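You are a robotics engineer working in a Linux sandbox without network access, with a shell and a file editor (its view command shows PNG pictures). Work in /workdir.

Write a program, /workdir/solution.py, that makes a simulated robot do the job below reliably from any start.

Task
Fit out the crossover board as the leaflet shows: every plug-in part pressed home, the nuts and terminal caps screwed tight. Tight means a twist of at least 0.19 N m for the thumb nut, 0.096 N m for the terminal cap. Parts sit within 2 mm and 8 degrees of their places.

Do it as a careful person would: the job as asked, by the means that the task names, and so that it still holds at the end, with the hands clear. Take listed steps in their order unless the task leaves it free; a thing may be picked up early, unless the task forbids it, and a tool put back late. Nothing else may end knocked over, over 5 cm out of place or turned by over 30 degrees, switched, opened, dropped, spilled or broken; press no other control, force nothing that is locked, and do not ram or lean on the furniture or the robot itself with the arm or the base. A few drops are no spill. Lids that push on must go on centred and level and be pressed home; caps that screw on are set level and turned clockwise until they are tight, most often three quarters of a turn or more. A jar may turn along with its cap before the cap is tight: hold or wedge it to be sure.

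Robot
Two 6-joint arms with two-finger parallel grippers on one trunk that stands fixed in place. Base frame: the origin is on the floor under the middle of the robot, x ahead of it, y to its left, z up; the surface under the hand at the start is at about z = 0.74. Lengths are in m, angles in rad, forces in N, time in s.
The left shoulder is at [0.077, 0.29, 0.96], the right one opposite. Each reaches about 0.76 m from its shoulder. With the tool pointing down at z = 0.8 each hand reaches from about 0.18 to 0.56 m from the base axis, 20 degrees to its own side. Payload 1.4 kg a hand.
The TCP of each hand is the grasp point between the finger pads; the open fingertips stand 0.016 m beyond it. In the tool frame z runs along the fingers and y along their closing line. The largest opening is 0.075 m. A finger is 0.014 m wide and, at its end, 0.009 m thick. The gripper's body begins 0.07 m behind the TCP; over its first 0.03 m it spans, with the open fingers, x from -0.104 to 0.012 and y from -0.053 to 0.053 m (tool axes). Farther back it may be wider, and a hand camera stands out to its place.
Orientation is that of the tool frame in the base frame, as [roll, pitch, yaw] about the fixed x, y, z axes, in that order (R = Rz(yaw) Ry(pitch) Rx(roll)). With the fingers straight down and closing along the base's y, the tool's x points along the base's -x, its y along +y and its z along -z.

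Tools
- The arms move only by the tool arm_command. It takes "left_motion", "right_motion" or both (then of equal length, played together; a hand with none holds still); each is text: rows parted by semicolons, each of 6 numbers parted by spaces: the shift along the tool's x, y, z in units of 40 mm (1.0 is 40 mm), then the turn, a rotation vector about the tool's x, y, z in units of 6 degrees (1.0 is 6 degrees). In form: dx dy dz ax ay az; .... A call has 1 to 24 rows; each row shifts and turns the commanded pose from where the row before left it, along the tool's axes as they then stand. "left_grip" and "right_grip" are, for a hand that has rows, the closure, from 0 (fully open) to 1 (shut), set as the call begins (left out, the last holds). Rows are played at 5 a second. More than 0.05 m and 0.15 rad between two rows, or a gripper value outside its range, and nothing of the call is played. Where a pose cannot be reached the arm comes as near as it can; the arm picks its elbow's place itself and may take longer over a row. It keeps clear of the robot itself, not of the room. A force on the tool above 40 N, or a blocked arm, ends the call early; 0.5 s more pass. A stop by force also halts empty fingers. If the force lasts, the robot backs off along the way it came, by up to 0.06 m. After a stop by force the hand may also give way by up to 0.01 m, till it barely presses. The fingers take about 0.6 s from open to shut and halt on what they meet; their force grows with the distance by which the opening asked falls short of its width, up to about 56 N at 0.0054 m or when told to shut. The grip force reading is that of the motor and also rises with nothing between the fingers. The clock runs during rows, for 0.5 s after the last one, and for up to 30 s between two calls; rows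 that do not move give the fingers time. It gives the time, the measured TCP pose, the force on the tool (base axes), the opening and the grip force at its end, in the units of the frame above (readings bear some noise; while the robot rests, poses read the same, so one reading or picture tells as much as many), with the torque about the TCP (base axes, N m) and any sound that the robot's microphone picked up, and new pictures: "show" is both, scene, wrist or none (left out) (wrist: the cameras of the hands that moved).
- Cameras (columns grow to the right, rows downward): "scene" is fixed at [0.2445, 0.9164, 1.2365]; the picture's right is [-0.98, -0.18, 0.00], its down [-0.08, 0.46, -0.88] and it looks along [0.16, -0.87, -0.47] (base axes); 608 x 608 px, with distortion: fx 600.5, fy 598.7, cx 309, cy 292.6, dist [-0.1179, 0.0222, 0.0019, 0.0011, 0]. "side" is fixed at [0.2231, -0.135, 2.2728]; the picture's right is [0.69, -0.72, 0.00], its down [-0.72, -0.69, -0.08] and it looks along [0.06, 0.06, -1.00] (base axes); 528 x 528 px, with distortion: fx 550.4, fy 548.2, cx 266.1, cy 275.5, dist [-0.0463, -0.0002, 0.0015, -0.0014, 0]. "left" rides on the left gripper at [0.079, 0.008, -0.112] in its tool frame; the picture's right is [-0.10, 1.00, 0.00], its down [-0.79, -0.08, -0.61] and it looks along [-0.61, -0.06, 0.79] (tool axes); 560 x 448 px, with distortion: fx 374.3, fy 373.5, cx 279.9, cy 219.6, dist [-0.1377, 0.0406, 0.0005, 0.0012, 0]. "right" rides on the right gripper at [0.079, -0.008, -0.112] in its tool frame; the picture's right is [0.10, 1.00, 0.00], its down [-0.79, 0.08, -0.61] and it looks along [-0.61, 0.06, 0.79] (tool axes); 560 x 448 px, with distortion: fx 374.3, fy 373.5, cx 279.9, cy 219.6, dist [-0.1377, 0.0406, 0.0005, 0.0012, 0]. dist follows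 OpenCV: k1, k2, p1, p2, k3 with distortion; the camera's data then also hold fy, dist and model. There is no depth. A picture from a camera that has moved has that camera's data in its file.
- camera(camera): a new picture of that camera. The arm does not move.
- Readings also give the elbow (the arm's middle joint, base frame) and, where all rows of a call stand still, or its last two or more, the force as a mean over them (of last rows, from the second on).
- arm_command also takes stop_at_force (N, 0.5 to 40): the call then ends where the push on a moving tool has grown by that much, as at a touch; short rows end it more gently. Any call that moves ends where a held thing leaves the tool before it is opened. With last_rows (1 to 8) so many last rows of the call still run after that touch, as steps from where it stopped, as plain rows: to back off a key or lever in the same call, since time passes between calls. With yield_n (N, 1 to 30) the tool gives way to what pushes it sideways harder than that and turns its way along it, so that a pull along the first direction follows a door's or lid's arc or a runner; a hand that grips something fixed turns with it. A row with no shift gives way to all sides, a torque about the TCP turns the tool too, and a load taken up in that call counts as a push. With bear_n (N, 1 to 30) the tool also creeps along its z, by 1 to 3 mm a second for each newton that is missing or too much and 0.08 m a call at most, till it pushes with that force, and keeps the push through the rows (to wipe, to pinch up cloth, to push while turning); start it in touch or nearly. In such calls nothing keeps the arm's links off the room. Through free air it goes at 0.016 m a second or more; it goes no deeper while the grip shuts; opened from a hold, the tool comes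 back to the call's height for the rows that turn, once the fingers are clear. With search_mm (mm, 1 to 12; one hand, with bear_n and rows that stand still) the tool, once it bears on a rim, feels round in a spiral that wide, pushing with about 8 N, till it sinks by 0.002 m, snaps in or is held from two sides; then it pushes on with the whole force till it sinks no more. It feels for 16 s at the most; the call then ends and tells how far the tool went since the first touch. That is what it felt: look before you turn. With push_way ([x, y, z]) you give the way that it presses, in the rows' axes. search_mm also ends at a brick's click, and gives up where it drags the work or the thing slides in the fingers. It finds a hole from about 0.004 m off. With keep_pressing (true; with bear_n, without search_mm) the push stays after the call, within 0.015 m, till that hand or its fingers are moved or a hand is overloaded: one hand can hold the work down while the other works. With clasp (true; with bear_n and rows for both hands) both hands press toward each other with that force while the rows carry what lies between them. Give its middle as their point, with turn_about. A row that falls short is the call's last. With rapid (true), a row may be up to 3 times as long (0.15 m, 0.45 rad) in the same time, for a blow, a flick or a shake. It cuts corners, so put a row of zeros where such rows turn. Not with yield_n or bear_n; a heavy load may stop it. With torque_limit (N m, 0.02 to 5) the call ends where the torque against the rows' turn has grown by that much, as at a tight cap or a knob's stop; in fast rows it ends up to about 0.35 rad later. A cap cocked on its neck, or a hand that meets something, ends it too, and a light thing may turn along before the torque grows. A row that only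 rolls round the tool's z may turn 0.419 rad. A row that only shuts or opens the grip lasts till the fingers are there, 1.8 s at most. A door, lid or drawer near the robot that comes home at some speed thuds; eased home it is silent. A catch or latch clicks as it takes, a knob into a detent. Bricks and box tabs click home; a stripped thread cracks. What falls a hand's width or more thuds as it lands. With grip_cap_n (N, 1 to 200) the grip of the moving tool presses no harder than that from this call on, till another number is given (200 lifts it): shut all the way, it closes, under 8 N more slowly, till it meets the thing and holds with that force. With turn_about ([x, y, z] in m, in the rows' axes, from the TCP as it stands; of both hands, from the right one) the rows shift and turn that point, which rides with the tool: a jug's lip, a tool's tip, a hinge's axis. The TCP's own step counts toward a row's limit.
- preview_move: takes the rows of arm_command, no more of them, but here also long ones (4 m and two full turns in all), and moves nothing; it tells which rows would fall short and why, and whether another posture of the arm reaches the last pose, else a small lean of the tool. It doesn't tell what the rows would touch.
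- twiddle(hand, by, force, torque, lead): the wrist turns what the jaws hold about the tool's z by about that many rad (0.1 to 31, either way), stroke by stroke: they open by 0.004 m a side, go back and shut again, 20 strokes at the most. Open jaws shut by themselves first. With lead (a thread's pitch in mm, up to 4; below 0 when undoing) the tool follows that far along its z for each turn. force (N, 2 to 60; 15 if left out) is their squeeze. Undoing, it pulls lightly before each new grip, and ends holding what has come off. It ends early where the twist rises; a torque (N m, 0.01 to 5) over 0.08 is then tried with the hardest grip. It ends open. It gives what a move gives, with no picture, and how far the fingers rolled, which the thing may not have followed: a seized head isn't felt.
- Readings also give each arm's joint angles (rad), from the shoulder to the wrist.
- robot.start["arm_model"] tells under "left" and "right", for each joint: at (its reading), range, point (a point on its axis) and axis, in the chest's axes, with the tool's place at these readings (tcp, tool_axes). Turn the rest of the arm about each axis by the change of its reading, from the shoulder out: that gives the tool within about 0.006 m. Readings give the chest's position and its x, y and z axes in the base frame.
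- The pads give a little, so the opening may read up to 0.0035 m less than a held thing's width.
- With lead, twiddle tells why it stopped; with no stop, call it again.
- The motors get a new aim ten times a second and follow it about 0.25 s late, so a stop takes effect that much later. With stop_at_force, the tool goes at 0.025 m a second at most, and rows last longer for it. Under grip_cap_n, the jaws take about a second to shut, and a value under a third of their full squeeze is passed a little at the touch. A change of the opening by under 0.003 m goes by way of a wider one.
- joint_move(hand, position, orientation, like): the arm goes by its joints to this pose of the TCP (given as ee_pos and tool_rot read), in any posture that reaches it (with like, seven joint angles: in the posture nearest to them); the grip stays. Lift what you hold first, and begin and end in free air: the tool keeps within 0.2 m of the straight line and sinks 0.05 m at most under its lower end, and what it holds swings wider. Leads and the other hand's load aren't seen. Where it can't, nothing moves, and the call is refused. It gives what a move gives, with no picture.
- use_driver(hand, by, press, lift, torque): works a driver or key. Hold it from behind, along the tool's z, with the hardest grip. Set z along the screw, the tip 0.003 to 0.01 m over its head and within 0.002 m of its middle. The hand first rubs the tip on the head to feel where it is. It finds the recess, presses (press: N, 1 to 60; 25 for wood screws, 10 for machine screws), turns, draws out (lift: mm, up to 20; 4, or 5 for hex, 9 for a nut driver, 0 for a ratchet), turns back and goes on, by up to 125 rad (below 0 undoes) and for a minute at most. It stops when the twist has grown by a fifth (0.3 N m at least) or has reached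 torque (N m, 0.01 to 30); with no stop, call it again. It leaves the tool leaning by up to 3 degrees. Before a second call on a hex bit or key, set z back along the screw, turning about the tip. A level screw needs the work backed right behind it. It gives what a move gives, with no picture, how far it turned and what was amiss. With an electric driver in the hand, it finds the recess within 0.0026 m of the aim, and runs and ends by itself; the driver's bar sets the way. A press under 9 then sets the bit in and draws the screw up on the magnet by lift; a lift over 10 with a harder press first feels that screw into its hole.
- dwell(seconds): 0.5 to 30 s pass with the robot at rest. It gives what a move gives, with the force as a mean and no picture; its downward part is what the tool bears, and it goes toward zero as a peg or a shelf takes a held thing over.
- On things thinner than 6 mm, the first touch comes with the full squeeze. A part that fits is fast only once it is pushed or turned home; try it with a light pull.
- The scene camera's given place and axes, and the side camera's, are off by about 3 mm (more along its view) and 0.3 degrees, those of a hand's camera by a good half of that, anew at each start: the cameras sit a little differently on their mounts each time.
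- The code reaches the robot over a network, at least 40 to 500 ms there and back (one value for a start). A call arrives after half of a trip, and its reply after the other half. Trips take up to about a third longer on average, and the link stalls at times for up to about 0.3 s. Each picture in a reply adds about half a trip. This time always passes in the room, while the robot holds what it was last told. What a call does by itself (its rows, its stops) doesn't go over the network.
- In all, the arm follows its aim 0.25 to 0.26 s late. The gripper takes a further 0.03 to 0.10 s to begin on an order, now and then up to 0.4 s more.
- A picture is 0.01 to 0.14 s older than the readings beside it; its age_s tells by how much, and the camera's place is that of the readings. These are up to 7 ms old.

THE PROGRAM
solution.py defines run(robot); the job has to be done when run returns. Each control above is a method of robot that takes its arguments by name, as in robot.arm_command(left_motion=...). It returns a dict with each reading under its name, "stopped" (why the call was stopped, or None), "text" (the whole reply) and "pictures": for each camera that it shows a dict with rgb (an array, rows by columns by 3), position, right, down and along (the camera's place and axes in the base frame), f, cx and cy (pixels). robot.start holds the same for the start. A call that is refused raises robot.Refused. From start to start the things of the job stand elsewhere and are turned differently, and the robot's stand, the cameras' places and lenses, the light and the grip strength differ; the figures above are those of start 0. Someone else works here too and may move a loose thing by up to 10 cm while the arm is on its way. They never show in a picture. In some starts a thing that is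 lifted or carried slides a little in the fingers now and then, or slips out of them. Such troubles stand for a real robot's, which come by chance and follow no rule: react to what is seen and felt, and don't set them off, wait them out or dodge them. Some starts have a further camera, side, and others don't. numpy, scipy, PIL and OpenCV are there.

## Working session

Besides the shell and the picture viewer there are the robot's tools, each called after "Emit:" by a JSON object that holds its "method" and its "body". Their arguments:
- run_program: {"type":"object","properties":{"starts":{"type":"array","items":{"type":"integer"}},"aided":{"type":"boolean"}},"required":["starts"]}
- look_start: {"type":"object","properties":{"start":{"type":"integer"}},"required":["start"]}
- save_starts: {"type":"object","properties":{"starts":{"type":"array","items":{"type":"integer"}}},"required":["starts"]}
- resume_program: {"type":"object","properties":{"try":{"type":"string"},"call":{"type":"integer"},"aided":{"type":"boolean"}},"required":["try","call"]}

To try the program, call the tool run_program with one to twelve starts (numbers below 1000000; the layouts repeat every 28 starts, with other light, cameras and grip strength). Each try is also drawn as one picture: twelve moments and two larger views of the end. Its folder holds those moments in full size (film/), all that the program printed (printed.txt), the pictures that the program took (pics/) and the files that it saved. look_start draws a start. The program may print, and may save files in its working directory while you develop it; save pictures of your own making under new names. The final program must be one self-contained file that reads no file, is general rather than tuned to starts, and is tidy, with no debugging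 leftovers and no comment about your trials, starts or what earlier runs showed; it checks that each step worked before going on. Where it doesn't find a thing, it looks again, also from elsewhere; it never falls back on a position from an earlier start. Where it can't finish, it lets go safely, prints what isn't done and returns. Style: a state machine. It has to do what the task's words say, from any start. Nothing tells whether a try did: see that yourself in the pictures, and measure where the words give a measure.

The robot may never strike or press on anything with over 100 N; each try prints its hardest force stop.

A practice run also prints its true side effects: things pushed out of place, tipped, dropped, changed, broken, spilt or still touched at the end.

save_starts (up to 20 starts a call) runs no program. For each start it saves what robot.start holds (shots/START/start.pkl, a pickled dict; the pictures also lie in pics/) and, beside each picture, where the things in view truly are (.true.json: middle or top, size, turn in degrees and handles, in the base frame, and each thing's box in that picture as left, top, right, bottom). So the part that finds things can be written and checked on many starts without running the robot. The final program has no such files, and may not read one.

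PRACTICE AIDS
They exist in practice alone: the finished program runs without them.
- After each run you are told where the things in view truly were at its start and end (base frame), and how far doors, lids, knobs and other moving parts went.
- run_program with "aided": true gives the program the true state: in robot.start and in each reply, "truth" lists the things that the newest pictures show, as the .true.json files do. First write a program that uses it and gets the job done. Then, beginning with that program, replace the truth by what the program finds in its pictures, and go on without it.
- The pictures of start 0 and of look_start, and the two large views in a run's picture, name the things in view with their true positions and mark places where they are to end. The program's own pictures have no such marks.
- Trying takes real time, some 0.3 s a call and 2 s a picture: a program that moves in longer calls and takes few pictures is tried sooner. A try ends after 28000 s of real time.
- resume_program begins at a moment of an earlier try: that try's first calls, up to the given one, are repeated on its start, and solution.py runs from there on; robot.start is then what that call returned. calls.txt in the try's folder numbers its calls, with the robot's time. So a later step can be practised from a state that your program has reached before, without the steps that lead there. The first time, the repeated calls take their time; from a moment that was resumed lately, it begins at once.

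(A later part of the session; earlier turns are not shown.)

```bash
cd /workdir; cat src/k_see.py src/l_work.py
```

```text
from j_grasp import *
from itertools import product


# ------------------------------------------------------------------- looking

BENCH = np.array([[TABLE_FRONT + 4, -560], [285, 580]])
LOOKALIKES = (CEMENT, LOAD)


class Looker(Planner):
    """Finds the board, the leaflet and the parts, and measures them."""

    def __init__(self, robot):
        super().__init__(robot)
        self.leaflet = None
        self.spares, self.mistaken = [], []

    def find_leaflet(self, views, margin):
        """Take the leaflet for an obstacle, which reaches margin mm beyond what the views suggest."""
        picture = self.robot.start['pictures']['scene']
        low, high = np.array([(50, -340), (380, 340)])
        if self.leaflet is not None:
            low, high = np.maximum(low, self.leaflet[:2, 3] - 130), np.minimum(high, self.leaflet[:2, 3] + 130)
            points = apply(self.leaflet, leaflet_probes()[0][:, 0])
            views = sorted(views, key=lambda view: -view.sees(view.project(points)).sum())[:8]
        self.leaflet = search_leaflet([View(picture, self.calibration.arms['base'] @ camera_pose(picture))] + views, low, high)
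        self.backdrop = [BACK_OF_BENCH, Solid(self.leaflet @ shift([57, 0, 140]), [62 + margin / 4, 216 + margin, 165])]

    def seat_cameras(self):
        for arm in self.arms:
            view = self.view(arm, self.robot.start['pictures'][arm.side])
            seat, support, information = fit_seat(view, arm.side, arm.opening)
            if support > 0.4:
                self.calibration.seats[arm.side] = (seat, np.linalg.cholesky(information).T)
        self.calibration.fit()

    def lock_on(self, arm):
        """Search a view from high above for the board, and take it as the arm's first sighting."""
        calibration, views = self.calibration, []
        for _ in range(6):
            for joints in self.viewpoints(arm, np.zeros(3), (300, 350), (55, 85), views, (8, 16)):
                views.append(self.view(arm, self.picture(arm.side, self.go_alone(arm, joints))))
                view, fits = views[-1], []
                area = min(3 * calibration.doubt(arm.side, arm.joints), 130)
                for view.pose in search_board(view, area, np.array([-5, -2.5, 0, 2.5, 5]) * DEG)[:4]:
                    fits.append(track_board(view, FITTINGS, 8) or (None, None, 0))
                view.pose, information, good = max(fits, key=lambda fit: fit[2])[:3]
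                if good >= 40:
                    calibration.add(arm.side, arm.joints, arm.sense, view.pose, information)
                    calibration.fit(4)
                    return view
                view.pose = arm.pose @ arm.mount
        raise Trouble('the board is not to be found')

    def calibrate(self, arm, count):
        """Look at the board in the postures about which the least is known."""
        views = []
        for _ in range(count):
            target = np.array([0, self.random.uniform(-70, 70), 0])
            choices = self.viewpoints(arm, target, (190, 260), (50, 88), count=40)
            if choices:
                doubts = np.array([self.calibration.doubt(arm.side, joints) for joints in choices])
                views.append(self.look_from(arm, choices[np.argmin(np.abs(doubts - 4))]))
        return views

    def find_board(self):
        self.seat_cameras()
        self.find_leaflet([], 80)
        views = []
        for arm in self.arms:
            views.append(self.lock_on(arm))
            self.find_leaflet(views, 60)
            views += self.calibrate(arm, 5)
        return views

    def nearer_arm(self, point):
        return min(self.arms, key=lambda arm: norm(self.calibration.arms[arm.side]['origin'][:3, 3] - point))

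    def survey(self, area, views=()):
        """Add views until each spot of an area of the table has been seen from two sides."""
        spots = np.stack(np.meshgrid(*map(np.arange, area[0] + 5, area[1], (25, 25)), TABLE + 8), -1).reshape(-1, 3)
        spots = spots[gaps(np.c_[spots, np.zeros(len(spots))][:, None], self.backdrop) > 10]
        views, lens = list(views), {arm: self.view(arm, self.robot.start['pictures'][arm.side]) for arm in self.arms}

        def shows(view):
            return view.sees(view.project(spots)) & (norm(spots - view.eye) < 430) & (unit(view.eye - spots)[:, 2] > 0.68)

        wanted = np.maximum(2 - sum((shows(view) for view in views), np.zeros(len(spots))), 0)
        for _ in range(26):
            if np.sum(wanted ** 2) <= 0.015 * len(spots):
                break
            side = spots[np.argmax(wanted * (2000 + spots[:, 1])), 1]
            targets = self.random.choice(spots, 3, p=unit(wanted * np.exp((spots[:, 1] - side).clip(None, 0) / 120)) ** 2)
            options = []
            for target in targets:
                arm = self.nearer_arm(target)
                for joints in self.viewpoints(arm, target, (250, 340), (55, 88), aims=(0, 14), count=8):
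                    lens[arm].pose = self.calibration.camera(arm.side, joints)
                    fresh = min([norm(view.eye - lens[arm].eye) for view in views] + [80]) / 80
                    options.append((fresh * shows(lens[arm]) @ wanted ** 2, arm, joints))
            gain, arm, joints = max(options, key=lambda option: option[0], default=(0, None, None))
            if gain:
                views.append(self.look_from(arm, joints))
                wanted = np.maximum(wanted - shows(views[-1]), 0)
            else:
                wanted[norm(spots[:, None] - targets).min(1) < 40] = 0
        return views

    def take_stock(self, area, views):
        """Replace what is known of the loose parts in an area of the table by what the views show."""
        x, y = np.meshgrid(*map(np.arange, area[0], area[1], (3.0, 3.0)), indexing='ij')
        grid = np.stack([x, y, np.where((np.abs(x) < 95) & (np.abs(y) < 150), 8, -6)], -1)
        dots = np.concatenate([grid, 0 * grid[..., :1]], -1)[..., None, :]
        known = self.loose() + self.spares
        inside = [part for part in known if np.all((part.pose[:2, 3] > area[0] + 10) & (part.pose[:2, 3] < area[1] - 10))]
        self.parts, self.spares = [part for part in self.parts if part not in known], []
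        total, weights = colour_maps(views, grid, self.backdrop[1:] + self.things())
        total *= ((gaps(dots, self.backdrop[1:]) > 12) & (x > TABLE_FRONT + 8))[..., None]
        for colours, count in product((HUES, ('black', 'white'), ('grey',)), (2, 5)):
            total *= gaps(dots, self.things())[..., None] > 4
            kinds = [kind for kind in KINDS if kind.colour in colours and self.missing(kind)]
            spots = [(kind, *spot) for kind in kinds
                     for spot in colour_spots(kind, total, weights, grid, self.missing(kind) + (3 if colours is HUES else 5))]
            spots += [(part.kind, part.pose[:3, 3], 0.5) for part in inside if part.kind in kinds
                      and not any(kind is part.kind and norm((spot - part.pose[:3, 3])[:2]) < 6 for kind, spot, _ in spots)]
            found = [self.sight(*spot, views, count) for spot in spots]
            found += [part for part in known if part.kind in kinds and part not in inside + self.spares]
            for part in sorted(filter(None, found), key=lambda part: -part.score):
                if not self.is_taken(part):
                    (self.parts if self.missing(part.kind) else self.spares).append(part)

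    def loose(self):
        return [part for part in self.parts if not part.place and part.in_hand is None]

    def missing(self, kind):
        return max(sum(place.kind is kind for place in PLACES) - sum(part.kind is kind for part in self.parts), 0)

    def is_taken(self, part):
        """Whether something else is known to be where the part seems to lie."""
        middle, lying = part.pose[:3, 3], [each for each in self.parts if each.in_hand is None]
        core = place_balls(part.pose, part_balls(part.kind) * [0.55, 0.55, 0.55, 0])
        return (gaps(core, [each.solids[0] for each in lying if not each.rough]) < -1
                or any(norm(each.pose[:2, 3] - middle[:2]) < 16 for each in lying)
                or any(kind is part.kind and norm(spot - middle) < 12 for kind, spot in self.mistaken))

    def sight(self, kind, spot, clarity, views, count):
        """The part near the spot, if it is there, as the best two of the count nearest views show it."""
        ring, solids = spot + norm(kind.half) * np.array([EX, EY, -EX, -EY]), BOARD + RAILS + self.things()
        merits = [view.sees(view.project(ring)).mean() ** 2 * view.scale(spot) * unit(view.eye - spot)[2] ** 2 for view in views]
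        fits = []
        for view in [views[k] for k in np.argsort(merits)[::-1][:count] if merits[k] > 0.2]:
            pose, support = self.fit_resting(kind, [view], spot, 13 if kind.colour == 'grey' else 9, solids, 2)
            fits.append((support, likeness(kind, pose, [view], solids), pose, view))
        if not fits:
            return None
        fits = sorted(fits, key=lambda fit: -fit[0] - fit[1])[:2]
        support, colour = np.mean([fit[:2] for fit in fits], 0)
        part = Part(kind, max(fits, key=lambda fit: fit[0])[2], support + colour + clarity, support < 0.64)
        self.find_pins(part, [fit[3] for fit in fits], solids)
        return part if support > 0.3 and colour > 0.15 and support + colour > 0.62 else None

    @staticmethod
    def fit_resting(kind, views, spot, reach, solids, count):
        """The best fit to the views of a part that rests on the table, the board or a rail, and its support."""
        x, y = spot[:2]
        edge = gaps(np.array([[x, y, -1, 0]]), BOARD + RAILS)
        levels = [TABLE] * bool(edge > -0.5 or max(abs(x) - 90, abs(y) - 145) > 0) + [0] * bool(edge < reach)
        poses = np.concatenate([resting_poses(kind, x, y, level) for level in levels])
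        moves = square_grid(reach, 1.5, (-1.5, 1.5) if len(views) > 1 else (0,))
        scores = outline_scores(kind, views, poses, moves, solids)
        if not kind.pitch:
            scores *= 0.85 + 0.15 * poses[:, 2, 2:3]
        fits = [fit_part(kind, views, pose, spread_along(inv(pose), [5, 5, 2], [1, 1, 8]), solids, (4, 3, 2))[:2]
                for pose in best_few(poses, moves, scores, count)]
        return max(fits, key=lambda fit: fit[1])

    @staticmethod
    def fit_leaning(kind, views, spot, solids):
        """The best fit to the views of a part in any attitude, and its support."""
        poses, moves = leaning_poses(kind, spot), square_grid(10, 2, np.arange(-8, 15, 2))
        fits = [fit_part(kind, views, pose, spread_along(np.eye(4), [4] * 3, [10] * 3), solids, (6, 4, 3, 2))[:2]
                for pose in best_few(poses, moves, outline_scores(kind, views, poses, moves, solids, 1.0), 10)]
        corners = np.c_[body_edges(kind)[0][:, -1], np.zeros(len(body_edges(kind)[0]))]
        sunk = [-gaps(place_balls(pose, corners), [TABLE_TOP] + BOARD + RAILS) for pose, _ in fits]
        return max(((pose, support - 0.04 * max(depth - 2, 0)) for (pose, support), depth in zip(fits, sunk)), key=lambda fit: fit[1])

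    @staticmethod
    def find_pins(part, views, solids):
        """Turn the part's pose so that it has its pins where the views show them; a part without pins is taken top up."""
        variants = pin_variants(part.kind, part.pose)
        if part.kind.pitch:
            evidence = pin_evidence(part.kind, views, variants, solids)
            part.pose = variants[np.argmax(evidence)]
            rivals = variants[:, :3, 2] @ part.pose[:3, 2] < 0.5
            part.pins_known = evidence.max() > max(evidence[rivals].max() + 4, 1.5) and not part.kind.round
        elif part.pose[2, 2] < -0.5:
            part.pose = variants[-1]

    def measure(self, part, views, leaning):
        """Fit a loose part, or one that looks like it, to close views; tell whether they bear it out."""
        spot, fits = part.pose[:3, 3], []
        solids = BOARD + RAILS + [solid for solid in self.things(part) if solid.distance(spot) > 2]
        unfitted = [kind for kind in LOOKALIKES if any(place.kind is kind and not self.filled(place) for place in PLACES)]
        for kind in unfitted if part.kind in unfitted and not part.sure else [part.kind]:
            pose, support = self.fit_resting(kind, views, spot, 12, solids, 5)
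            if leaning:
                other, better = self.fit_leaning(kind, views, spot, solids)
                pose, support = (other, better) if better > support + 0.04 else (pose, support)
            fits.append((support, kind, pose))
        support, kind, pose = max(fits, key=lambda fit: fit[0] + 0.03 * (fit[1] is part.kind))
        colour = likeness(kind, pose, views, solids)
        if support < 0.42 or colour < (0.0 if kind in LOOKALIKES and support > 0.6 else 0.12 if kind is LOAD else 0.25):
            return False
        part.kind, part.pose, part.score, part.rough = kind, pose, support + colour + 1, support < 0.68 and not leaning
        part.sure = support > 0.68
        self.find_pins(part, views, solids)
        return True

    def filled(self, place):
        return next((part for part in self.parts if part.place is place), None)

    def look_closely(self, point, count, views=()):
        """The views, and count more of a point from other sides."""
        arm, views = self.nearer_arm(point), list(views)
        for _ in range(count):
            views += [self.look_from(arm, joints) for joints in self.viewpoints(arm, point, apart_from=views)]
        return views

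    def is_seated(self, part, views):
        """Whether the views bear out that a part is where it was put."""
        kind, solids = part.kind, BOARD + self.things(part)
        pose, support, _ = fit_part(kind, views, part.pose, spread_along(np.eye(4), [1, 1, 3], [1, 1, 2]), solids)
        off = (pose - part.pose)[:3, 3]
        coloured = kind.colour not in HUES or likeness(kind, pose, views, solids) > 0.15
        return support > 0.45 and norm(off[:2]) < 2 and abs(off[2]) < 2.5 and coloured

    def confirm(self, part, views):
        """Whether a part is where it was put, as the views or else fresh ones show."""
        return self.is_seated(part, views) or self.is_seated(part, self.look_closely(part.pose[:3, 3], 3))

    def inspect(self, part):
        """Look at a loose part from close by, and tell whether it is there."""
        views, there = [], False
        for count in (2, 1):
            views = self.look_closely(part.pose[:3, 3], count, views)
            there = bool(views) and self.measure(part, views, count == 1)
            propped = gaps(place_balls(part.pose, part_balls(part.kind)), BOARD + RAILS + self.things(part)) < 3
            if there and not (part.rough or propped):
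                break
        for other in self.parts:
            if there and other.rough and norm(other.pose[:3, 3] - part.pose[:3, 3]) < 70:
                self.measure(other, views, True)
        return there
from k_see import *
from contextlib import suppress


# ------------------------------------------------------------------ handling

FULL_GRIP, GENTLE_GRIP = 200, 20


class Handler(Looker):
    """Picks parts up, looks at them in the hand, passes them on and lays them aside."""

    @property
    def holder(self):
        return next((arm for arm in self.arms if arm.load), None)

    def check_hold(self, arm, view, shifts=(2, 0.4, 2), turns=(0.7, 4, 0.7)):
        """Measure with a hand's own camera how the part sits in its fingers; returns how well the view bears that out."""
        part = arm.load
        pose, support = refit(part.kind, view, arm.pose @ part.in_hand, spread_along(inv(part.in_hand), shifts, turns))
        if support > 0.35:
            part.in_hand = inv(arm.pose) @ pose
        return support

    def close_in(self, arm, tool):
        arm.clear_opening = arm.opening
        for back, speed in ((10, 0.4), (0, 0.15)):
            self.slide(arm, tool @ shift([0, 0, -back]), speed, hold=1)
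            if norm(self.settle(arm, tool @ shift([0, 0, -back]))) > 4.5:
                raise Trouble('the fingers have met something')

    def take(self, arm, part, widths, force=FULL_GRIP):
        """Shut the fingers on a part that is between the widths wide; it comes to lie in the middle between them."""
        self.grip(arm, 0, hold=1 if force == FULL_GRIP else 4, grip_cap_n=force)
        if not widths[0] - 4.5 < arm.opening < widths[1] + 1.5:
            raise Trouble(f'the fingers have missed the {part.kind.name}')
        part.in_hand = inv(arm.pose) @ part.pose
        part.in_hand[1, 3] = -(arm.opening + 1.5 - np.abs(part.in_hand[1, :3]) @ part.kind.size) / 2 * np.round(-part.in_hand[1, 2])
        for each in self.arms:
            each.load = part if each is arm else None

    def let_go(self, arm):
        part, arm.load = arm.load, None
        part.pose, part.in_hand = arm.pose @ part.in_hand, None
        arm.clear_opening = arm.opening + 2 * MARGINS[2] + 2

    def rise(self, arm):
        """How far a hand has to rise for its part to be clear of the things next to it."""
        balls = place_balls(arm.pose @ arm.load.in_hand, part_balls(arm.load.kind))
        middle = np.append(balls[:, :2].mean(0), balls[:, 2].min())
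        tops = [(solid.centre + solid.extent)[2] for solid in self.things() if solid.distance(middle) < 12]
        return max([30] + [top + 10 - middle[2] for top in tops])

    def withdraw(self, arm, **options):
        """Take a hand out of a tight spot: with a load it rises, without one it opens and backs off."""
        if not arm.load and arm.opening < arm.clear_opening - 1.5:
            self.play({arm: arm.joints[None]}, {arm: arm.clear_opening}, hold=1, grip_cap_n=FULL_GRIP)
        goal = shift([0, 0, self.rise(arm)]) @ arm.pose if arm.load else arm.pose @ shift([0, 0, -APPROACH + 5])
        path = np.clip(arm.solve(between(arm.pose, goal, 8)), JOINT_LOW, JOINT_HIGH)
        arm.clear_opening = None
        return self.follow({arm: path}, 0.3, hold=1, **options)

    def pick_up(self, arm, part, grasp):
        kind, grasps = part.kind, Grasps(part.kind, grasp[None])
        width, margin = grasps.width[0], self.margins(arm, part, grasps)[0][0]
        square = np.abs(grasp[2, 1]) < 0.02 and (kind.round or np.abs(grasp[:2, 1]).max() > 0.999)
        reply = self.go_alone(arm, arm.solve(part.pose @ grasp @ shift([0, 0, -APPROACH])), min(width + 2 * margin, OPEN))
        view, solids = self.look(arm, reply), BOARD + RAILS + self.things(part)
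        pose, support = refit(kind, view, part.pose, spread_along(inv(part.pose), [2, 2, 0.7], [0.5, 0.5, 2]), solids)
        if support < 0.3 or norm((pose - part.pose)[:3, 3]) > 6 or (kind.colour in HUES and likeness(kind, pose, [view], solids) < 0.1):
            raise Trouble(f'the {kind.name} is not where it was')
        part.pose = pose
        self.close_in(arm, pose @ grasp)
        self.take(arm, part, (width, width) if square else (min(kind.size), width), FULL_GRIP if square else GENTLE_GRIP)
        view = self.look(arm, self.withdraw(arm, show='wrist'))
        return self.check_hold(arm, view) if square else self.check_hold(arm, view, (2, 2, 1), (2, 4, 8))

    def meet(self, giver, stands, opening):
        """Take both arms to the first of the stands that they can get to; returns the reply."""
        taker = self.other(giver)
        for offer, wait in islice(stands, 6):
            with suppress(NoWay):
                return self.travel({giver: offer, taker: wait}, {taker: opening}, show='wrist')
        raise Trouble('the hands cannot meet')

    def present(self, arm, used):
        """Hold a part up to the other hand's camera so that its pins show, from a side not yet used; returns that view.

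        The can is shown from nearly straight below, other parts from about their own level."""
        part, viewer = arm.load, self.other(arm)
        kind, grasp = part.kind, inv(part.in_hand)
        hand, body = Hand(grasp, arm.opening), Solid(np.eye(4), kind.half, kind.round)
        pins = np.vstack([pin_strokes(kind).reshape(-1, 3) * end for end in ((1,) if kind.round else (1, -1))])
        best, leeway = (165 * DEG, 15 * DEG) if kind is CAN else (90 * DEG, 53 * DEG)
        slants = self.random.uniform(-1, 1, 100)
        sides = turn(2, self.random.uniform(-np.pi, np.pi, 100)) @ turn(1, best + leeway * slants)
        merits = [np.mean(~hand.hides(160 * way, pins) & ~body.hides(160 * way, pins)) - 0.8 * abs(slant) * leeway
                  - np.mean(hand.hides(160 * way, part_balls(kind)[:, :3])) - 0.5 * sum(norm(way - side) < 0.6 * leeway for side in used)
                  for way, slant in zip(sides[:, :3, 2], slants)]
        draw = lambda low, high: self.random.uniform(low, high, 6000)
        cameras = (sides[self.random.choice(np.argsort(merits)[-count:], 6000)] @ shift(draw(160, 200)[:, None] * EZ)
                   @ turn(0, np.pi) @ turn(2, draw(-np.pi, np.pi)) @ turn(0, -draw(4, 16) * DEG) for count in (6, 6, 15, 30, 60))
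        stands = ((offer, watch) for poses in cameras for offer, watch in self.meetings(arm, grasp, poses @ inv(viewer.mount), 0)
                  if self.room_between(arm, offer, viewer, watch) > 22)
        return self.look(viewer, self.meet(arm, stands, OPEN))

    def showings(self, arm, count):
        """Views of a held part from several sides, each with the part's pose in it and its support; they also correct the hold."""
        part, used = arm.load, []
        for _ in range(count):
            view = self.present(arm, used)
            held = self.check_hold(arm, self.look(arm))
            pose, support = refit(part.kind, view, arm.pose @ part.in_hand, spread_along(inv(part.in_hand), [2.5] * 3, [1, 2 if held > 0.5 else 5, 1]))
            if held < 0.5 < support:
                part.in_hand = inv(arm.pose) @ pose
            used.append(unit(apply(inv(pose), view.eye)))
            yield view, pose, support

    def find_roll(self, arm):
        """Turn the can's pose in the hand so that it has its pins where two views of its bottom agree that they are."""
        part, angles, found = arm.load, np.arange(0, 180, 0.5) * DEG, []
        for view, pose, _ in self.showings(arm, 5):
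            evidence = roll_evidence(view, pose, turn(2, angles))
            if evidence is None:
                part.in_hand, found = part.in_hand @ turn(0, np.pi), []
            elif evidence.max() > 0.15:
                roll = angles[np.argmax(evidence)]
                near = [wrap(other - roll, np.pi) for other in found if abs(wrap(other - roll, np.pi)) < 4 * DEG]
                found.append(roll)
                if near:
                    part.in_hand = part.in_hand @ turn(2, roll + np.mean(near + [0]))
                    return
        raise Trouble('the pins of the can capacitor are not to be seen')

    def find_pins_end(self, arm):
        """Turn a box's pose in the hand so that it has its pins on the side where they are seen."""
        part, evidence = arm.load, 0
        variants = pin_variants(part.kind, np.eye(4))
        for view, pose, support in self.showings(arm, 3):
            evidence = evidence + support * pin_evidence(part.kind, [view], pose @ variants)
            if evidence.max() > max(np.sort(evidence)[-2] + 1.5, 1):
                break
        part.in_hand = part.in_hand @ variants[np.argmax(evidence)]

    def examine(self, arm):
        """Find out with both hands' cameras how the part sits in the fingers, and where it has its pins."""
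        part = arm.load
        if part.kind is CAN:
            self.find_roll(arm)
        elif part.kind.pitch:
            self.find_pins_end(arm)
        else:
            next(self.showings(arm, 1))
        part.pins_known = True

    def hand_over(self, giver, taken):
        taker, part = self.other(giver), giver.load
        width, before = Grasps(part.kind, taken[None]).width[0], part.in_hand
        stands = (stand for _ in range(10) for stand in self.meetings(giver, inv(before), taken))
        reply = self.meet(giver, stands, width + 2 * MARGINS[1])
        views = [self.look(arm, reply) for arm in (giver, taker)]
        self.check_hold(giver, views[0])
        if hands_apart(part.kind, inv(part.in_hand), Grasps(part.kind, taken[None]))[0] < 0.5:
            return False
        part.pose, support = refit(part.kind, views[1], giver.pose @ part.in_hand, spread_along(np.eye(4), [1.5] * 3, [1] * 3))
        if support < 0.25:
            raise Trouble(f'the {part.kind.name} is not where it should be')
        self.close_in(taker, part.pose @ taken)
        self.take(taker, part, (width, width))
        giver.clear_opening, taker.clear_opening = giver.opening + 2 * MARGINS[2] + 2, None
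        self.grip(giver, giver.clear_opening, grip_cap_n=FULL_GRIP)
        reply = self.follow({arm: self.line(arm, arm.pose @ shift([0, 0, -25])) for arm in self.arms}, 0.3, show='wrist')
        giver.clear_opening = None
        self.check_hold(taker, self.look(taker, reply))
        return True

    def lay_aside(self, arm, place):
        """Put the part on the open table, if that can be done, where it can be taken from to the place."""
        part = arm.load
        goal = (arm.pose[:3, 3] + place.pose[:3, 3]) / 2 if part.kind.pitch else place.pose[:3, 3]
        poses = list(islice(self.free_places(arm, part, goal), 12))
        if not poses:
            raise Trouble(f'there is no room for the {part.kind.name}')
        pose = next((pose for pose in poses if self.best_way(Part(part.kind, pose), place)), poses[0])
        reply = self.go_alone(arm, arm.solve(shift([0, 0, 28]) @ pose @ inv(part.in_hand)))
        self.check_hold(arm, self.look(arm, reply))
        arm.clear_opening = arm.opening
        self.slide(arm, shift([0, 0, 0.5]) @ pose @ inv(part.in_hand), 0.2, hold=1)
        self.press(arm, part.in_hand[:3, 3], [0, 0, -2], rows=2)
        self.let_go(arm)
        self.withdraw(arm)
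```

```bash
cd /workdir; cat src/m_fit.py src/n_main.py
```

```text
from l_work import *


# ------------------------------------------------------------------- fitting

LIGHT_GRIP = 10


def chance_to_enter(kind, guesses, spots, blur):
    """The chance that a part goes in at each of the spots, if the right one is each of the guesses (x, y and turn)."""
    off = np.abs(guesses - spots[..., None, :])
    miss = np.hypot(off[..., 0] + off[..., 2] * kind.pitch / 2, off[..., 1])
    return 0.45 - 0.45 * np.tanh((miss - (1.1 if kind.pitch else 1.5 if kind.torque else 2.2)) / blur)


class Fitter(Handler):
    """Plugs parts in, sets them on their studs and screws them down."""

    @staticmethod
    def offset(arm, pose):
        """Where the part in the hand is from a pose: x, y and turn, and its height."""
        off = untwist(inv(pose) @ arm.pose @ arm.load.in_hand)
        return off[[0, 1, 5]], off[2]

    def touch_down(self, arm, pose, spot, top, bottom):
        """Lower the part at a spot near the pose, from the height top until it rests or reaches the height bottom."""
        part = arm.load
        heights = np.concatenate([[top] * 2, np.arange(top, bottom, -2.0), [bottom]])
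        path = arm.solve(pose @ shift([[*spot[:2], z] for z in heights]) @ turn(2, spot[2]) @ inv(part.in_hand))
        aims = arm.aims(np.vstack([pace({arm: np.array([arm.joints, path[0]])}, 0.4)[arm], path]))
        strain = arm.strain(path[-1], part.in_hand[:3, 3], [0, 0, -1.5])
        self.play({arm: np.vstack([aims, aims[-1] + np.outer([0.5, 1], strain)])}, hold=2)

    @property
    def has_snapped(self):
        return self.sounds.count('snap') > self.sounds.count('pop')

    def press_home(self, arm, pose):
        """Press a plug-in part that rests on its socket, and tell whether it has snapped in."""
        point, rest = arm.load.in_hand[:3, 3], self.offset(arm, pose)[1]
        for force in (17, 26):
            self.press(arm, point, [0, 0, -force])
            if self.has_snapped or self.offset(arm, pose)[1] > rest - 0.2 * force - 2:
                break
        self.press(arm, point, [0, 0, -1])
        return self.has_snapped

    def slip_over(self, arm, place, pose):
        """Let a coil slide down its stud, with a wiggle where it sticks; tell whether it has taken the stud."""
        (spot, height), wiggles = self.offset(arm, pose), [3 * EX, -3 * EX, 3 * EY, -3 * EY]
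        while height > 2.5:
            self.touch_down(arm, pose, spot, height, max(height - 10, -1))
            before, (spot, height) = height, self.offset(arm, pose)
            if height > before - 2:
                if height > place.lift - 8 or not wiggles:
                    break
                spot += wiggles.pop()
        return height < 14

    def find_way_in(self, arm, place, pose):
        """Set the part down at the likeliest spots, one after the other, until it goes into its socket or onto its stud."""
        kind, lift, self.sounds = place.kind, place.lift, []
        turn_doubt = (2.5 if kind.round else 1.2) * DEG * bool(kind.pitch)
        guesses = np.clip(self.random.standard_t(4, (1500, 3)), -4, 4) * [1.1, 1.1, turn_doubt]
        weights, bias, spot, highest = np.ones(len(guesses)), np.zeros(3), np.zeros(3), -np.inf
        for _ in range(10):
            self.touch_down(arm, pose, spot + bias, lift + 7, lift - (2 if kind.pitch else 6))
            landed, height = self.offset(arm, pose)
            chances, highest = chance_to_enter(kind, guesses, landed, 0.5), max(highest, height)
            worth = chances @ weights > 0.2 * np.max(chance_to_enter(kind, guesses, guesses[:200], 1.0) @ weights)
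            if not kind.pitch:
                if height < lift - 3 and (kind.torque or self.slip_over(arm, place, pose)):
                    return
            elif arm.adrift or height < highest - 3:
                break
            elif worth and self.press_home(arm, pose):
                return
            if worth or not kind.pitch:
                weights *= 1 - chances
            bias = np.clip(bias + 0.5 * (spot - landed), [-4, -4, -4 * DEG], [4, 4, 4 * DEG])
            spot = guesses[np.argmax(chance_to_enter(kind, guesses, guesses[:200], 1.0) @ weights)]
        raise Trouble(f'the {kind.name} does not go in')

    def put_in(self, arm, place):
        """Take the part in the hand to its place; a nut or cap is given its first turn."""
        part, kind, before = arm.load, place.kind, arm.load.in_hand
        (cost,), (pose,), (span,) = self.fitting(arm, place, Grasps(kind, inv(before)[None]))
        if not np.isfinite(cost):
            raise Trouble(f'the {kind.name} cannot be fitted from this grasp')
        reply = self.go_alone(arm, arm.solve(shift([0, 0, place.lift + 15]) @ pose @ inv(before)))
        support = self.check_hold(arm, self.look(arm, reply), (1.5, 0.4, 1.5))
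        moved = untwist(inv(before) @ part.in_hand)
        if support < 0.35 or norm(moved[:3]) > 4 or norm(moved[3:]) > 8 * DEG:
            raise Trouble(f'the {kind.name} has moved in the fingers')
        arm.clear_opening = arm.opening
        self.find_way_in(arm, place, pose)
        height = self.offset(arm, pose)[1] * bool(kind.torque)
        if kind.torque:
            self.swing(arm, shift([0, 0, height]) @ pose, inv(part.in_hand), 0, -span, push=2, speed=1, torque_limit=0.1)
        self.press(arm, part.in_hand[:3, 3], [0, 0, 0])
        self.let_go(arm)
        part.pose, part.place, part.rough = shift([0, 0, height]) @ pose, place, False
        return self.look(arm, self.withdraw(arm, show='wrist'))

    def swing(self, arm, pose, grasp, start, end, push=0.0, wait=0, speed=1.8, **options):
        """Turn the hand round a part at the pose, after wait rows for the fingers; returns the reply."""
        rows = pace({arm: arm.solve(pose @ turn(2, np.linspace(start, end, 20)) @ grasp)}, speed)[arm]
        aims = arm.aims(rows) + arm.strain(rows, inv(grasp)[:3, 3], [0, 0, -push])
        return self.play({arm: np.vstack([arm.aim] * wait + [aims])}, hold=1, rapid=speed > 1, **options)

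    @staticmethod
    def swung(arm, pose, grasp):
        """How far the hand has turned clockwise from the pose."""
        now = inv(pose) @ arm.pose @ inv(grasp)
        return (0.5 - np.arctan2(now[1, 0], now[0, 0])) % (2 * np.pi) - 0.5

    def screw_down(self, part):
        """Turn a nut or cap that sits on its stud, stroke by stroke, until it is tight."""
        place, kind = part.place, part.kind
        grasps, options = head_grasps(kind), []
        for arm in self.arms:
            costs, poses, spans = self.fitting(arm, place, grasps)
            best = np.argmin(costs + grasps.cost)
            options.append((costs[best] + grasps.cost[best], arm, grasps.poses[best], poses[best], spans[best]))
        cost, arm, grasp, seat, span = min(options, key=lambda option: option[0])
        if not np.isfinite(cost):
            raise Trouble(f'the {kind.name} is out of reach')
        height, wide = part.pose[2, 3] - seat[2, 3], kind.size[0] + 2 * MARGINS[0]
        pose = shift([0, 0, height]) @ seat
        self.look(arm, self.go_alone(arm, arm.solve(pose @ grasp @ shift([0, 0, -APPROACH])), wide))
        self.close_in(arm, pose @ grasp)
        arm.trim = np.eye(4)
        torque = 1.6 * kind.torque + 0.1
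        for stroke in range(int((height + 3) / kind.lead * 2 * np.pi / span) + 3):
            reply = self.swing(arm, pose, grasp, 0, -span, push=1.5 * (stroke == 0), wait=4,
                               grips={arm: 0}, grip_cap_n=LIGHT_GRIP, torque_limit=0.1)
            if arm.opening < kind.size[0] - 5:
                raise Trouble(f'the {kind.name} is not on its stud')
            if reply['stopped'] or height < -1:
                if self.wrench(arm, pose, grasp, span, torque):
                    part.pose = place.pose
                    return self.look(arm, self.withdraw(arm, show='wrist'))
                torque = max(0.9 * torque, 1.4 * kind.torque)
            angle = self.swung(arm, pose, grasp)
            height -= kind.lead * angle / (2 * np.pi)
            part.pose = pose = shift([0, 0, max(height, 0)]) @ seat
            self.swing(arm, pose, grasp, -angle, 0, wait=2, grips={arm: wide})
        raise Trouble(f'the {kind.name} does not get tight')

    def wrench(self, arm, pose, grasp, span, torque):
        """Twist slowly with the full grip for as long as the stroke lasts; tell whether the part stands up to the torque."""
        self.grip(arm, 0, grip_cap_n=FULL_GRIP, hold=2)
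        angle, stopped = self.swung(arm, pose, grasp), False
        for _ in range(8):
            if angle > span - 10 * DEG:
                break
            stops = self.swing(arm, pose, grasp, -angle, -min(angle + 40 * DEG, span), speed=0.25, torque_limit=torque)['stopped']
            before, angle = angle, self.swung(arm, pose, grasp)
            if stopped and stops and angle - before < 6 * DEG:
                return True
            stopped = bool(stops)
        return False
from m_fit import *
from collections import Counter
from enum import Enum, auto


# --------------------------------------------------------- the state machine

class State(Enum):
    FIND_BOARD = auto()
    CHOOSE = auto()
    LOCATE = auto()
    SEARCH = auto()
    PICK = auto()
    EXAMINE = auto()
    DECIDE = auto()
    SET_DOWN = auto()
    FIT = auto()
    TIGHTEN = auto()
    RECOVER = auto()
    REVIEW = auto()
    FINISH = auto()
    END = auto()


MOST_FAILURES = 12


class Job:
    """Fits out the board place by place. Each state is a method of the same name that returns the next state."""

    def __init__(self, robot):
        self.rig = Fitter(robot)
        self.done, self.failures = set(), Counter()
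        self.place = self.part = self.last_seen = None
        self.passes = self.reviews = 0

    def run(self):
        state = State.FIND_BOARD
        while state is not State.END:
            state = self.step(state)

    def step(self, state):
        try:
            return getattr(self, state.name.lower())()
        except Trouble as trouble:
            print(f'{state.name}: {trouble}')
            self.failures[self.place] += 1
            if self.part:
                self.part.failures += 1
            return State.RECOVER if self.failures[self.place] < MOST_FAILURES + 4 else State.FINISH

    def find_board(self):
        rig = self.rig
        views = rig.survey(BENCH, rig.find_board())
        rig.find_leaflet(views, 0)
        rig.take_stock(BENCH, views)
        return State.CHOOSE

    def choose(self):
        """Go on with the first open place in the leaflet's order; a nut needs its coil."""
        self.part = None
        for self.place in PLACES:
            below = [place for place in PLACES if (place.x, place.y) == (self.place.x, self.place.y) and place.z < self.place.z]
            if self.place not in self.done and self.failures[self.place] < MOST_FAILURES and self.done.issuperset(below):
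                return State.TIGHTEN if self.rig.filled(self.place) else State.LOCATE
        self.place = None
        return State.REVIEW

    def locate(self):
        rig, kind = self.rig, self.place.kind
        parts = [part for part in rig.loose() if part.kind is kind or (kind in LOOKALIKES and part.kind in LOOKALIKES and not part.sure)]
        if not parts:
            return State.SEARCH
        self.part = part = min(parts, key=lambda part: (part.kind is not kind, part.failures, -part.score))
        if not rig.inspect(part):
            rig.parts.remove(part)
            rig.mistaken.append((part.kind, part.pose[:3, 3]))
            self.last_seen = part.pose[:3, 3]
            return State.SEARCH
        if part.kind is not kind:
            part.sure = True
            return State.LOCATE
        off = (part.pose - self.place.pose)[:3, 3]
        if norm(off[:2]) > 2 or part.pose[2, 2] < 0.99 or off[2] > (self.place.lift - 2 if kind.torque else 2):
            return State.PICK
        part.place, part.rough = self.place, False
        if not kind.torque:
            self.done.add(self.place)
        return State.CHOOSE

    def search(self):
        """Look around where a part was last seen, or else over the whole bench."""
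        rig, area = self.rig, BENCH
        if self.last_seen is None:
            rig.mistaken.clear()
        else:
            area = np.clip(self.last_seen[:2] + [[-140], [140]], *BENCH)
        self.failures[self.place] += 1 if self.last_seen is not None else 2
        self.last_seen = None
        rig.take_stock(area, rig.survey(area))
        return State.CHOOSE

    def pick(self):
        """Take the part up; if it cannot be reached, move the nearest one away."""
        rig, self.passes = self.rig, 0
        way = rig.best_way(self.part, self.place)
        start = way[0] if way else rig.best_shift(self.part)
        if start is None:
            middle = self.part.pose[:3, 3]
            others = [part for part in rig.loose() if part is not self.part and norm(part.pose[:3, 3] - middle) < 90]
            self.part = min(others, key=lambda part: norm(part.pose[:3, 3] - middle) + 30 * part.failures, default=None)
            start = self.part and rig.inspect(self.part) and rig.best_shift(self.part)
        if not start:
            raise Trouble(f'the {self.place.kind.name} cannot be reached')
        support = rig.pick_up(start[0], self.part, start[1])
        if not way:
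            return State.SET_DOWN
        return State.EXAMINE if support < 0.45 or (self.part.kind.pitch and not self.part.pins_known) else State.DECIDE

    def examine(self):
        self.rig.examine(self.rig.holder)
        return State.DECIDE

    def decide(self):
        """Fit the part from the present grasp if that will do; else pass it to the other hand, or lay it aside."""
        rig, arm, part = self.rig, self.rig.holder, self.part
        most = max(4 - self.passes, 0) if part.kind.pitch or not part.upright else 0
        way = rig.plan_way(self.place, {arm: Grasps(part.kind, inv(part.in_hand)[None])}, min(most, 3))[0]
        if way is None:
            return State.SET_DOWN
        if len(way) == 1:
            return State.FIT
        self.passes += 1
        rig.hand_over(arm, way[1][1])
        return State.DECIDE

    def set_down(self):
        self.failures[self.place] += 1
        self.rig.lay_aside(self.rig.holder, self.place)
        return State.CHOOSE

    def fit(self):
        self.check(self.rig.put_in(self.rig.holder, self.place))
        if not self.place.kind.torque:
            self.done.add(self.place)
        return State.CHOOSE

    def tighten(self):
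        self.part = part = self.rig.filled(self.place)
        if self.failures[self.place]:
            self.check(*self.rig.look_closely(part.pose[:3, 3], 2))
        self.check(self.rig.screw_down(part))
        self.done.add(self.place)
        return State.CHOOSE

    def check(self, *views):
        if not self.rig.confirm(self.part, views):
            self.reopen(self.part)
            raise Trouble(f'the {self.part.kind.name} does not sit as it should')

    def recover(self):
        """Get the hands clear, and find out what they still hold."""
        rig = self.rig
        rig.call('dwell', seconds=0.6)
        for arm in rig.arms:
            if arm.has_lost_load:
                rig.parts.remove(arm.load)
                arm.load, self.last_seen = None, arm.pose[:3, 3]
        for arm in rig.arms:
            if arm.clear_opening is not None:
                rig.withdraw(arm)
        if rig.leaflet is None or not rig.parts and not self.place:
            return State.FIND_BOARD
        if not rig.holder:
            return State.CHOOSE if self.last_seen is None else State.SEARCH
        return State.SET_DOWN if self.part.kind is not self.place.kind or self.part.failures % 4 == 0 else State.EXAMINE

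    def review(self):
        """Look the board over, and give each place that is still open another chance."""
        rig, self.reviews = self.rig, self.reviews + 1
        if self.reviews > 2:
            return State.FINISH
        for y in (100, 0, -100):
            views = rig.look_closely(np.array([0, y, 15]), 2)
            for part in [part for part in rig.parts if part.place in self.done and abs(np.clip(part.place.y, -100, 100) - y) <= 50]:
                if not rig.confirm(part, views):
                    print(f'REVIEW: the {part.kind.name} is not in its place')
                    self.reopen(part)
        self.failures.clear()
        return State.FINISH if self.done.issuperset(PLACES) else State.CHOOSE

    def reopen(self, part):
        self.done.discard(part.place)
        part.place, part.rough = None, True

    def finish(self):
        rig = self.rig
        try:
            rig.travel({arm: PARKED[arm.side] for arm in rig.arms})
        except Trouble as trouble:
            print(f'The arms could not be parked: {trouble}')
        for place in PLACES:
            if place not in self.done:
                print(f'Not done: the {place.kind.name} at x = {place.x} mm, y = {place.y} mm on the board')
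        return State.END


def run(robot):
    Job(robot).run()
```

```bash
cd /workdir; cat src/a_geom.py src/b_model.py; cat dev/t63.py dev/rec.py
```

```text
import numpy as np
import cv2
from scipy.spatial.transform import Rotation

DEG = np.pi / 180
EX, EY, EZ = np.eye(3)


# ---------------------------------------------------------------- geometry
# Lengths are in mm. Poses are 4 x 4 matrices and may be stacked.

def turn(axis, angle):
    """Rotation about the x (0), y (1) or z (2) axis."""
    angle = np.asarray(angle, float)
    i, j = (axis + 1) % 3, (axis + 2) % 3
    T = np.zeros(angle.shape + (4, 4))
    T[..., axis, axis] = T[..., 3, 3] = 1
    T[..., i, i] = T[..., j, j] = np.cos(angle)
    T[..., j, i] = np.sin(angle)
    T[..., i, j] = -T[..., j, i]
    return T


def shift(v):
    v = np.asarray(v, float)
    T = np.zeros(v.shape[:-1] + (4, 4)) + np.eye(4)
    T[..., :3, 3] = v
    return T


def twist(v):
    """Pose from a shift (first three) and a rotation vector (last three)."""
    v = np.asarray(v, float)
    T = shift(v[..., :3])
    T[..., :3, :3] = Rotation.from_rotvec(v[..., 3:].reshape(-1, 3)).as_matrix().reshape(v.shape[:-1] + (3, 3))
    return T


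def untwist(T):
    turns = Rotation.from_matrix(T[..., :3, :3].reshape(-1, 3, 3)).as_rotvec()
    return np.concatenate([T[..., :3, 3], turns.reshape(T.shape[:-2] + (3,))], -1)


def inv(T):
    out = np.zeros_like(T)
    out[..., :3, :3] = np.swapaxes(T[..., :3, :3], -1, -2)
    out[..., :3, 3] = -np.einsum('...ji,...j->...i', T[..., :3, :3], T[..., :3, 3])
    out[..., 3, 3] = 1
    return out


def apply(T, points):
    return points @ np.swapaxes(T[..., :3, :3], -1, -2) + (T[..., None, :3, 3] if T.ndim > 2 else T[:3, 3])


def frame(x, z, origin):
    """Pose with the given z axis, and its x axis as near to x as can be."""
    z = unit(z)
    y = unit(np.cross(z, x))
    T = shift(origin)
    T[:3, :3] = np.stack([np.cross(y, z), y, z], -1)
    return T


def unit(v):
    v = np.asarray(v, float)
    return v / (norm(v)[..., None] + 1e-12)


def norm(v):
    return np.sqrt(np.sum(np.square(v), -1))


def wrap(angle, period=2 * np.pi):
    return (angle + period / 2) % period - period / 2


def downward(point, yaw=0.0, tilt=0.0):
    """Tool pose that points down, tilted by tilt towards the heading yaw."""
    return shift(point) @ turn(2, yaw) @ turn(1, np.pi - np.asarray(tilt))


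# -------------------------------------------------------------- kinematics
# Joint angles: base, shoulder, elbow, wrist pitch, wrist yaw, roll; alike for both arms.

SHOULDER, UPPER_ARM, FOREARM, FOREARM_BEND, WRIST = 20.0, 264.0, 252.2, 0.2402, 74.0
HAND = np.array([44.0, 0.0, 166.3])
JOINT_LOW = np.array([-2.5, -1.53, 0.36, -1.53, -1.53, -2.05])
JOINT_HIGH = np.array([2.5, 2.05, 3.05, 1.53, 1.53, 2.05])


def arm_points(q):
    """Shoulder, elbow, wrist pitch joint and wrist centre, from the arm's base."""
    pitch = np.stack([q[..., 1], q[..., 1] + q[..., 2] - FOREARM_BEND, q[..., 1:4].sum(-1)], -1)
    links = np.array([UPPER_ARM, FOREARM, WRIST])
    zero = np.zeros(q.shape[:-1] + (1,))
    out = SHOULDER + np.concatenate([zero, np.cumsum(links * np.sin(pitch), -1)], -1)
    up = np.concatenate([zero, np.cumsum(links * np.cos(pitch), -1)], -1)
    return np.stack([out * np.cos(q[..., :1]), out * np.sin(q[..., :1]), up], -1)


def forward(q):
    T = turn(2, q[..., 0]) @ turn(1, q[..., 1:4].sum(-1)) @ turn(0, q[..., 4]) @ turn(2, q[..., 5])
    T[..., :3, 3] = arm_points(q)[..., 3, :] + T[..., :3, :3] @ HAND
    return T


def inverse(T):
    """Joint angles for a tool pose; beyond reach the elbow's angle falls below its range."""
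    centre = T[..., :3, 3] - T[..., :3, :3] @ HAND
    heading = np.arctan2(centre[..., 1], centre[..., 0])
    M = turn(2, -heading) @ T
    pitch = np.arctan2(M[..., 0, 2], M[..., 2, 2]) % (2 * np.pi)
    out = np.hypot(centre[..., 0], centre[..., 1]) - SHOULDER - WRIST * np.sin(pitch)
    up = centre[..., 2] - WRIST * np.cos(pitch)
    cosine = (out ** 2 + up ** 2 - UPPER_ARM ** 2 - FOREARM ** 2) / (2 * UPPER_ARM * FOREARM)
    bend = np.arccos(np.clip(cosine, -1, 1))
    shoulder = np.arctan2(out, up) - np.arctan2(FOREARM * np.sin(bend), UPPER_ARM + FOREARM * np.cos(bend))
    elbow = bend + FOREARM_BEND
    return np.stack([heading, shoulder, elbow - np.maximum(cosine - 1, 0), pitch - shoulder - elbow,
                     -np.arcsin(np.clip(M[..., 1, 2], -1, 1)), np.arctan2(M[..., 1, 0], M[..., 1, 1])], -1)


def joint_room(q):
    """Distance of the nearest joint from the end of its range."""
    return np.minimum(q - JOINT_LOW, JOINT_HIGH - q).min(-1)


def weight_torques(q):
    """Rough torques (N m) of the arm's own weight."""
    pitch = q[..., 1:4].sum(-1)
    wrist = (0.82 + 0.47 * np.cos(q[..., 4])) * np.sin(pitch)
    elbow = wrist + 4.6 * np.sin(q[..., 1] + q[..., 2] - FOREARM_BEND)
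    shoulder = elbow + 7.8 * np.sin(q[..., 1])
    return np.stack([0 * wrist, shoulder, elbow, wrist, 0.47 * np.sin(q[..., 4]) * np.cos(pitch), 0 * wrist], -1)
from a_geom import *
from dataclasses import dataclass


# ------------------------------------------------------------------ the kit
# Board frame: origin in the middle of the printed face, x towards the coils, y towards the rails.

TABLE = -16.0
TABLE_FRONT = -150.0
SOCKET_TOP = 9.0
PIN_LENGTH = 8.0


@dataclass(frozen=True)
class Kind:
    """A sort of part. Its frame lies in the middle of the body: z up when fitted, y along the pins' row."""
    name: str
    size: tuple
    colour: str
    pitch: float = 0.0
    round: bool = False
    torque: float = 0.0
    lead: float = 0.0
    hub: float = 0.0
    weight: float = 0.0

    @property
    def half(self):
        return np.array(self.size) / 2

    @property
    def bevel(self):
        return 0.9 if self.pitch or self.torque else 0.3

    @property
    def flank(self):
        """From which height to which the part has its full width."""
        return self.hub - self.half[2], self.half[2]


LARGE_COIL = Kind('large coil', (56, 56, 26), 'black', round=True, weight=2.1)
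MEDIUM_COIL = Kind('medium coil', (44, 44, 22), 'white', round=True, weight=1.3)
SMALL_COIL = Kind('small coil', (34, 34, 18), 'green', round=True, weight=0.7)
NUT = Kind('thumb nut', (26, 26, 13), 'brass', round=True, torque=0.19, lead=0.8, hub=4)
RED_CAP = Kind('red terminal cap', (21, 21, 19), 'red', round=True, torque=0.096, lead=1.1)
BLACK_CAP = Kind('black terminal cap', (21, 21, 19), 'black', round=True, torque=0.096, lead=1.1)
FILM = Kind('film capacitor', (16, 31, 25), 'red', 22.5)
BOX = Kind('box capacitor', (13, 26, 20), 'yellow', 15)
CAN = Kind('can capacitor', (22, 22, 32), 'blue', 10, round=True)
LINK = Kind('link plug', (12, 16, 22), 'purple', 8)
CEMENT = Kind('cement resistor', (12, 26, 26), 'white', 18)
POWER = Kind('power resistor', (12, 20, 30), 'green', 12.5)
FUSE = Kind('tweeter fuse', (10, 29, 20), 'orange', 20)
LOAD = Kind('load plug', (18, 36, 22), 'grey', 26)

# The can's bottom, its shoulders and its lid: radius, height, and the slopes of the normals on both sides of the edge.
CAN_RINGS = [(9.6, -16, -90, -45), (11, -14.6, -45, 0), (11, 14.6, 0, 45), (8.5, 16.1, 90, 90)]


@dataclass(frozen=True)
class Place:
    """Where a part belongs: on a seat at (x, y, z), with the top of its stud or socket at mouth."""
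    kind: Kind
    x: float
    y: float
    z: float = SOCKET_TOP
    mouth: float = SOCKET_TOP

    @property
    def pose(self):
        return shift([self.x, self.y, self.z + self.kind.half[2]])

    @property
    def lift(self):
        """How far above its seat the part rests when it misses its stud or socket."""
        return self.mouth - self.z + PIN_LENGTH * bool(self.kind.pitch)


LEAFLET_STEPS = [
    [Place(LARGE_COIL, 55, 105, 0, 36), Place(MEDIUM_COIL, 55, 20, 0, 32), Place(SMALL_COIL, 55, -55, 0, 28)],
    [Place(NUT, 55, 105, 26, 36), Place(NUT, 55, 20, 22, 32), Place(NUT, 55, -55, 18, 28),
     Place(RED_CAP, 62, -124, 12, 21), Place(BLACK_CAP, 4, -124, 12, 21)],
    [Place(FILM, -10, 115), Place(FILM, -10, 15)],
    [Place(BOX, -10, 65), Place(CAN, -10, -35), Place(LINK, -10, -78)],
    [Place(CEMENT, -62, 115), Place(POWER, -62, 65), Place(CEMENT, -62, 15)],
    [Place(FUSE, -62, -40), Place(LOAD, -62, -105)],
]
PLACES = [place for step in LEAFLET_STEPS for place in step]
KINDS = list(dict.fromkeys(place.kind for place in PLACES))
SOCKETS = [place for place in PLACES if place.kind.pitch]
RAIL_X, RAIL_Y, RAIL_WIDTH = (40.0, -50.0), (185.0, 435.0), 32.0


class Solid:
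    """A box, or a cylinder about its z axis."""

    def __init__(self, pose, half, round=False):
        self.pose, self.half, self.round = pose, np.array(half, float), round
        self.centre, self.extent = pose[:3, 3], np.abs(pose[:3, :3]) @ self.half

    def distance(self, points):
        p = np.abs((points - self.pose[:3, 3]) @ self.pose[:3, :3])
        if self.round:
            d = np.stack([np.hypot(p[..., 0], p[..., 1]) - self.half[0], p[..., 2] - self.half[2]], -1)
        else:
            d = p - self.half
        return norm(np.maximum(d, 0)) + np.minimum(d.max(-1), 0)

    def hides(self, eye, points, margin=0.0):
        """Whether the lines of sight from the eye to the points pass through the solid."""
        start = (eye - self.pose[:3, 3]) @ self.pose[:3, :3]
        way = (points - eye) @ self.pose[:3, :3] + 1e-9
        half = self.half + margin
        a, b = (-half - start) / way, (half - start) / way
        near, far = np.minimum(a, b).max(-1), np.maximum(a, b).min(-1)
        if self.round:
            square = np.sum(way[..., :2] ** 2, -1)
            middle = -(way[..., :2] @ start[:2]) / square
            spread = middle ** 2 - (start[:2] @ start[:2] - half[0] ** 2) / square
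            root = np.sqrt(np.maximum(spread, 0))
            near, far = np.maximum(near, middle - root), np.minimum(far, middle + root)
        return (near < far) & (near < 1) & (far > 0)


def block(x, y, z, round=False):
    low, high = np.transpose([x, y, z]).astype(float)
    return Solid(shift((low + high) / 2), (high - low) / 2, round)


def post(x, y, radius, top):
    return block((x - radius, x + radius), (y - radius, y + radius), (0, top), True)


BOARD = [block((-103, 103), (-158, 158), (TABLE, -4)), block((-95, 95), (-150, 150), (TABLE, 0))]
RAILS = [block((x - RAIL_WIDTH / 2, x + RAIL_WIDTH / 2), RAIL_Y, (TABLE, 0)) for x in RAIL_X]
FITTINGS = ([block((s.x - 5, s.x + 5), (s.y - s.kind.pitch / 2 - 4, s.y + s.kind.pitch / 2 + 4), (0, SOCKET_TOP))
             for s in SOCKETS]
            + [post(p.x, p.y, 2.5, p.mouth) for p in PLACES if p.kind.torque]
            + [post(p.x, p.y, 11, p.z) for p in PLACES if p.kind in (RED_CAP, BLACK_CAP)])
import sys;sys.path[:0]=['/workdir/dev','/workdir/src']
from rec import calls
import numpy as np
C=[c for c in calls(sys.argv[1]) if isinstance(c[2],dict)]
for k in range(int(sys.argv[2]),int(sys.argv[3])):
    n,a,r=C[k]
    if n=='camera': continue
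    t=[t for t in r.get('truth',[]) if sys.argv[4] in t['name']]
    t=t[0] if t else {}
    f=lambda v,n=0:np.round(np.array(v),n).tolist()
    print(k,n[:4],'L',f(np.array(r['left_ee_pos'])*1e3),round(r['left_grip_width']*1e3,1),f(r['left_wrist_force']),'R',f(np.array(r['right_ee_pos'])*1e3),round(r['right_grip_width']*1e3,1),f(r['right_wrist_force']),t.get('centre'),t.get('yaw'),t.get('tilt'),{x:round(v,2) for x,v in a.items() if 'grip' in x},list(r['pictures']))
import pickle,glob,cv2,os,numpy as np
def rundir(r):
    g=glob.glob(f'/workdir/runs/{r}');return g[0]
def calls(r,pictures=True):
    d=rundir(r);out=[];f=open(d+'/calls.pkl','rb')
    while True:
        try: out.append(pickle.load(f))
        except EOFError: break
    if pictures:
        files={}
        for p in sorted(glob.glob(d+'/pics/*.png'),key=lambda p:int(os.path.basename(p).split('_')[0])): files.setdefault(p[:-4].rsplit('_',1)[1],[]).append(p)
        for n,a,rep in out:
            if isinstance(rep,dict):
                for k,p in rep['pictures'].items(): p['file']=files[k].pop(0)
    return out
def load(p):
    p=dict(p);p['rgb']=cv2.imread(p['file'])[...,::-1].copy();return p
```

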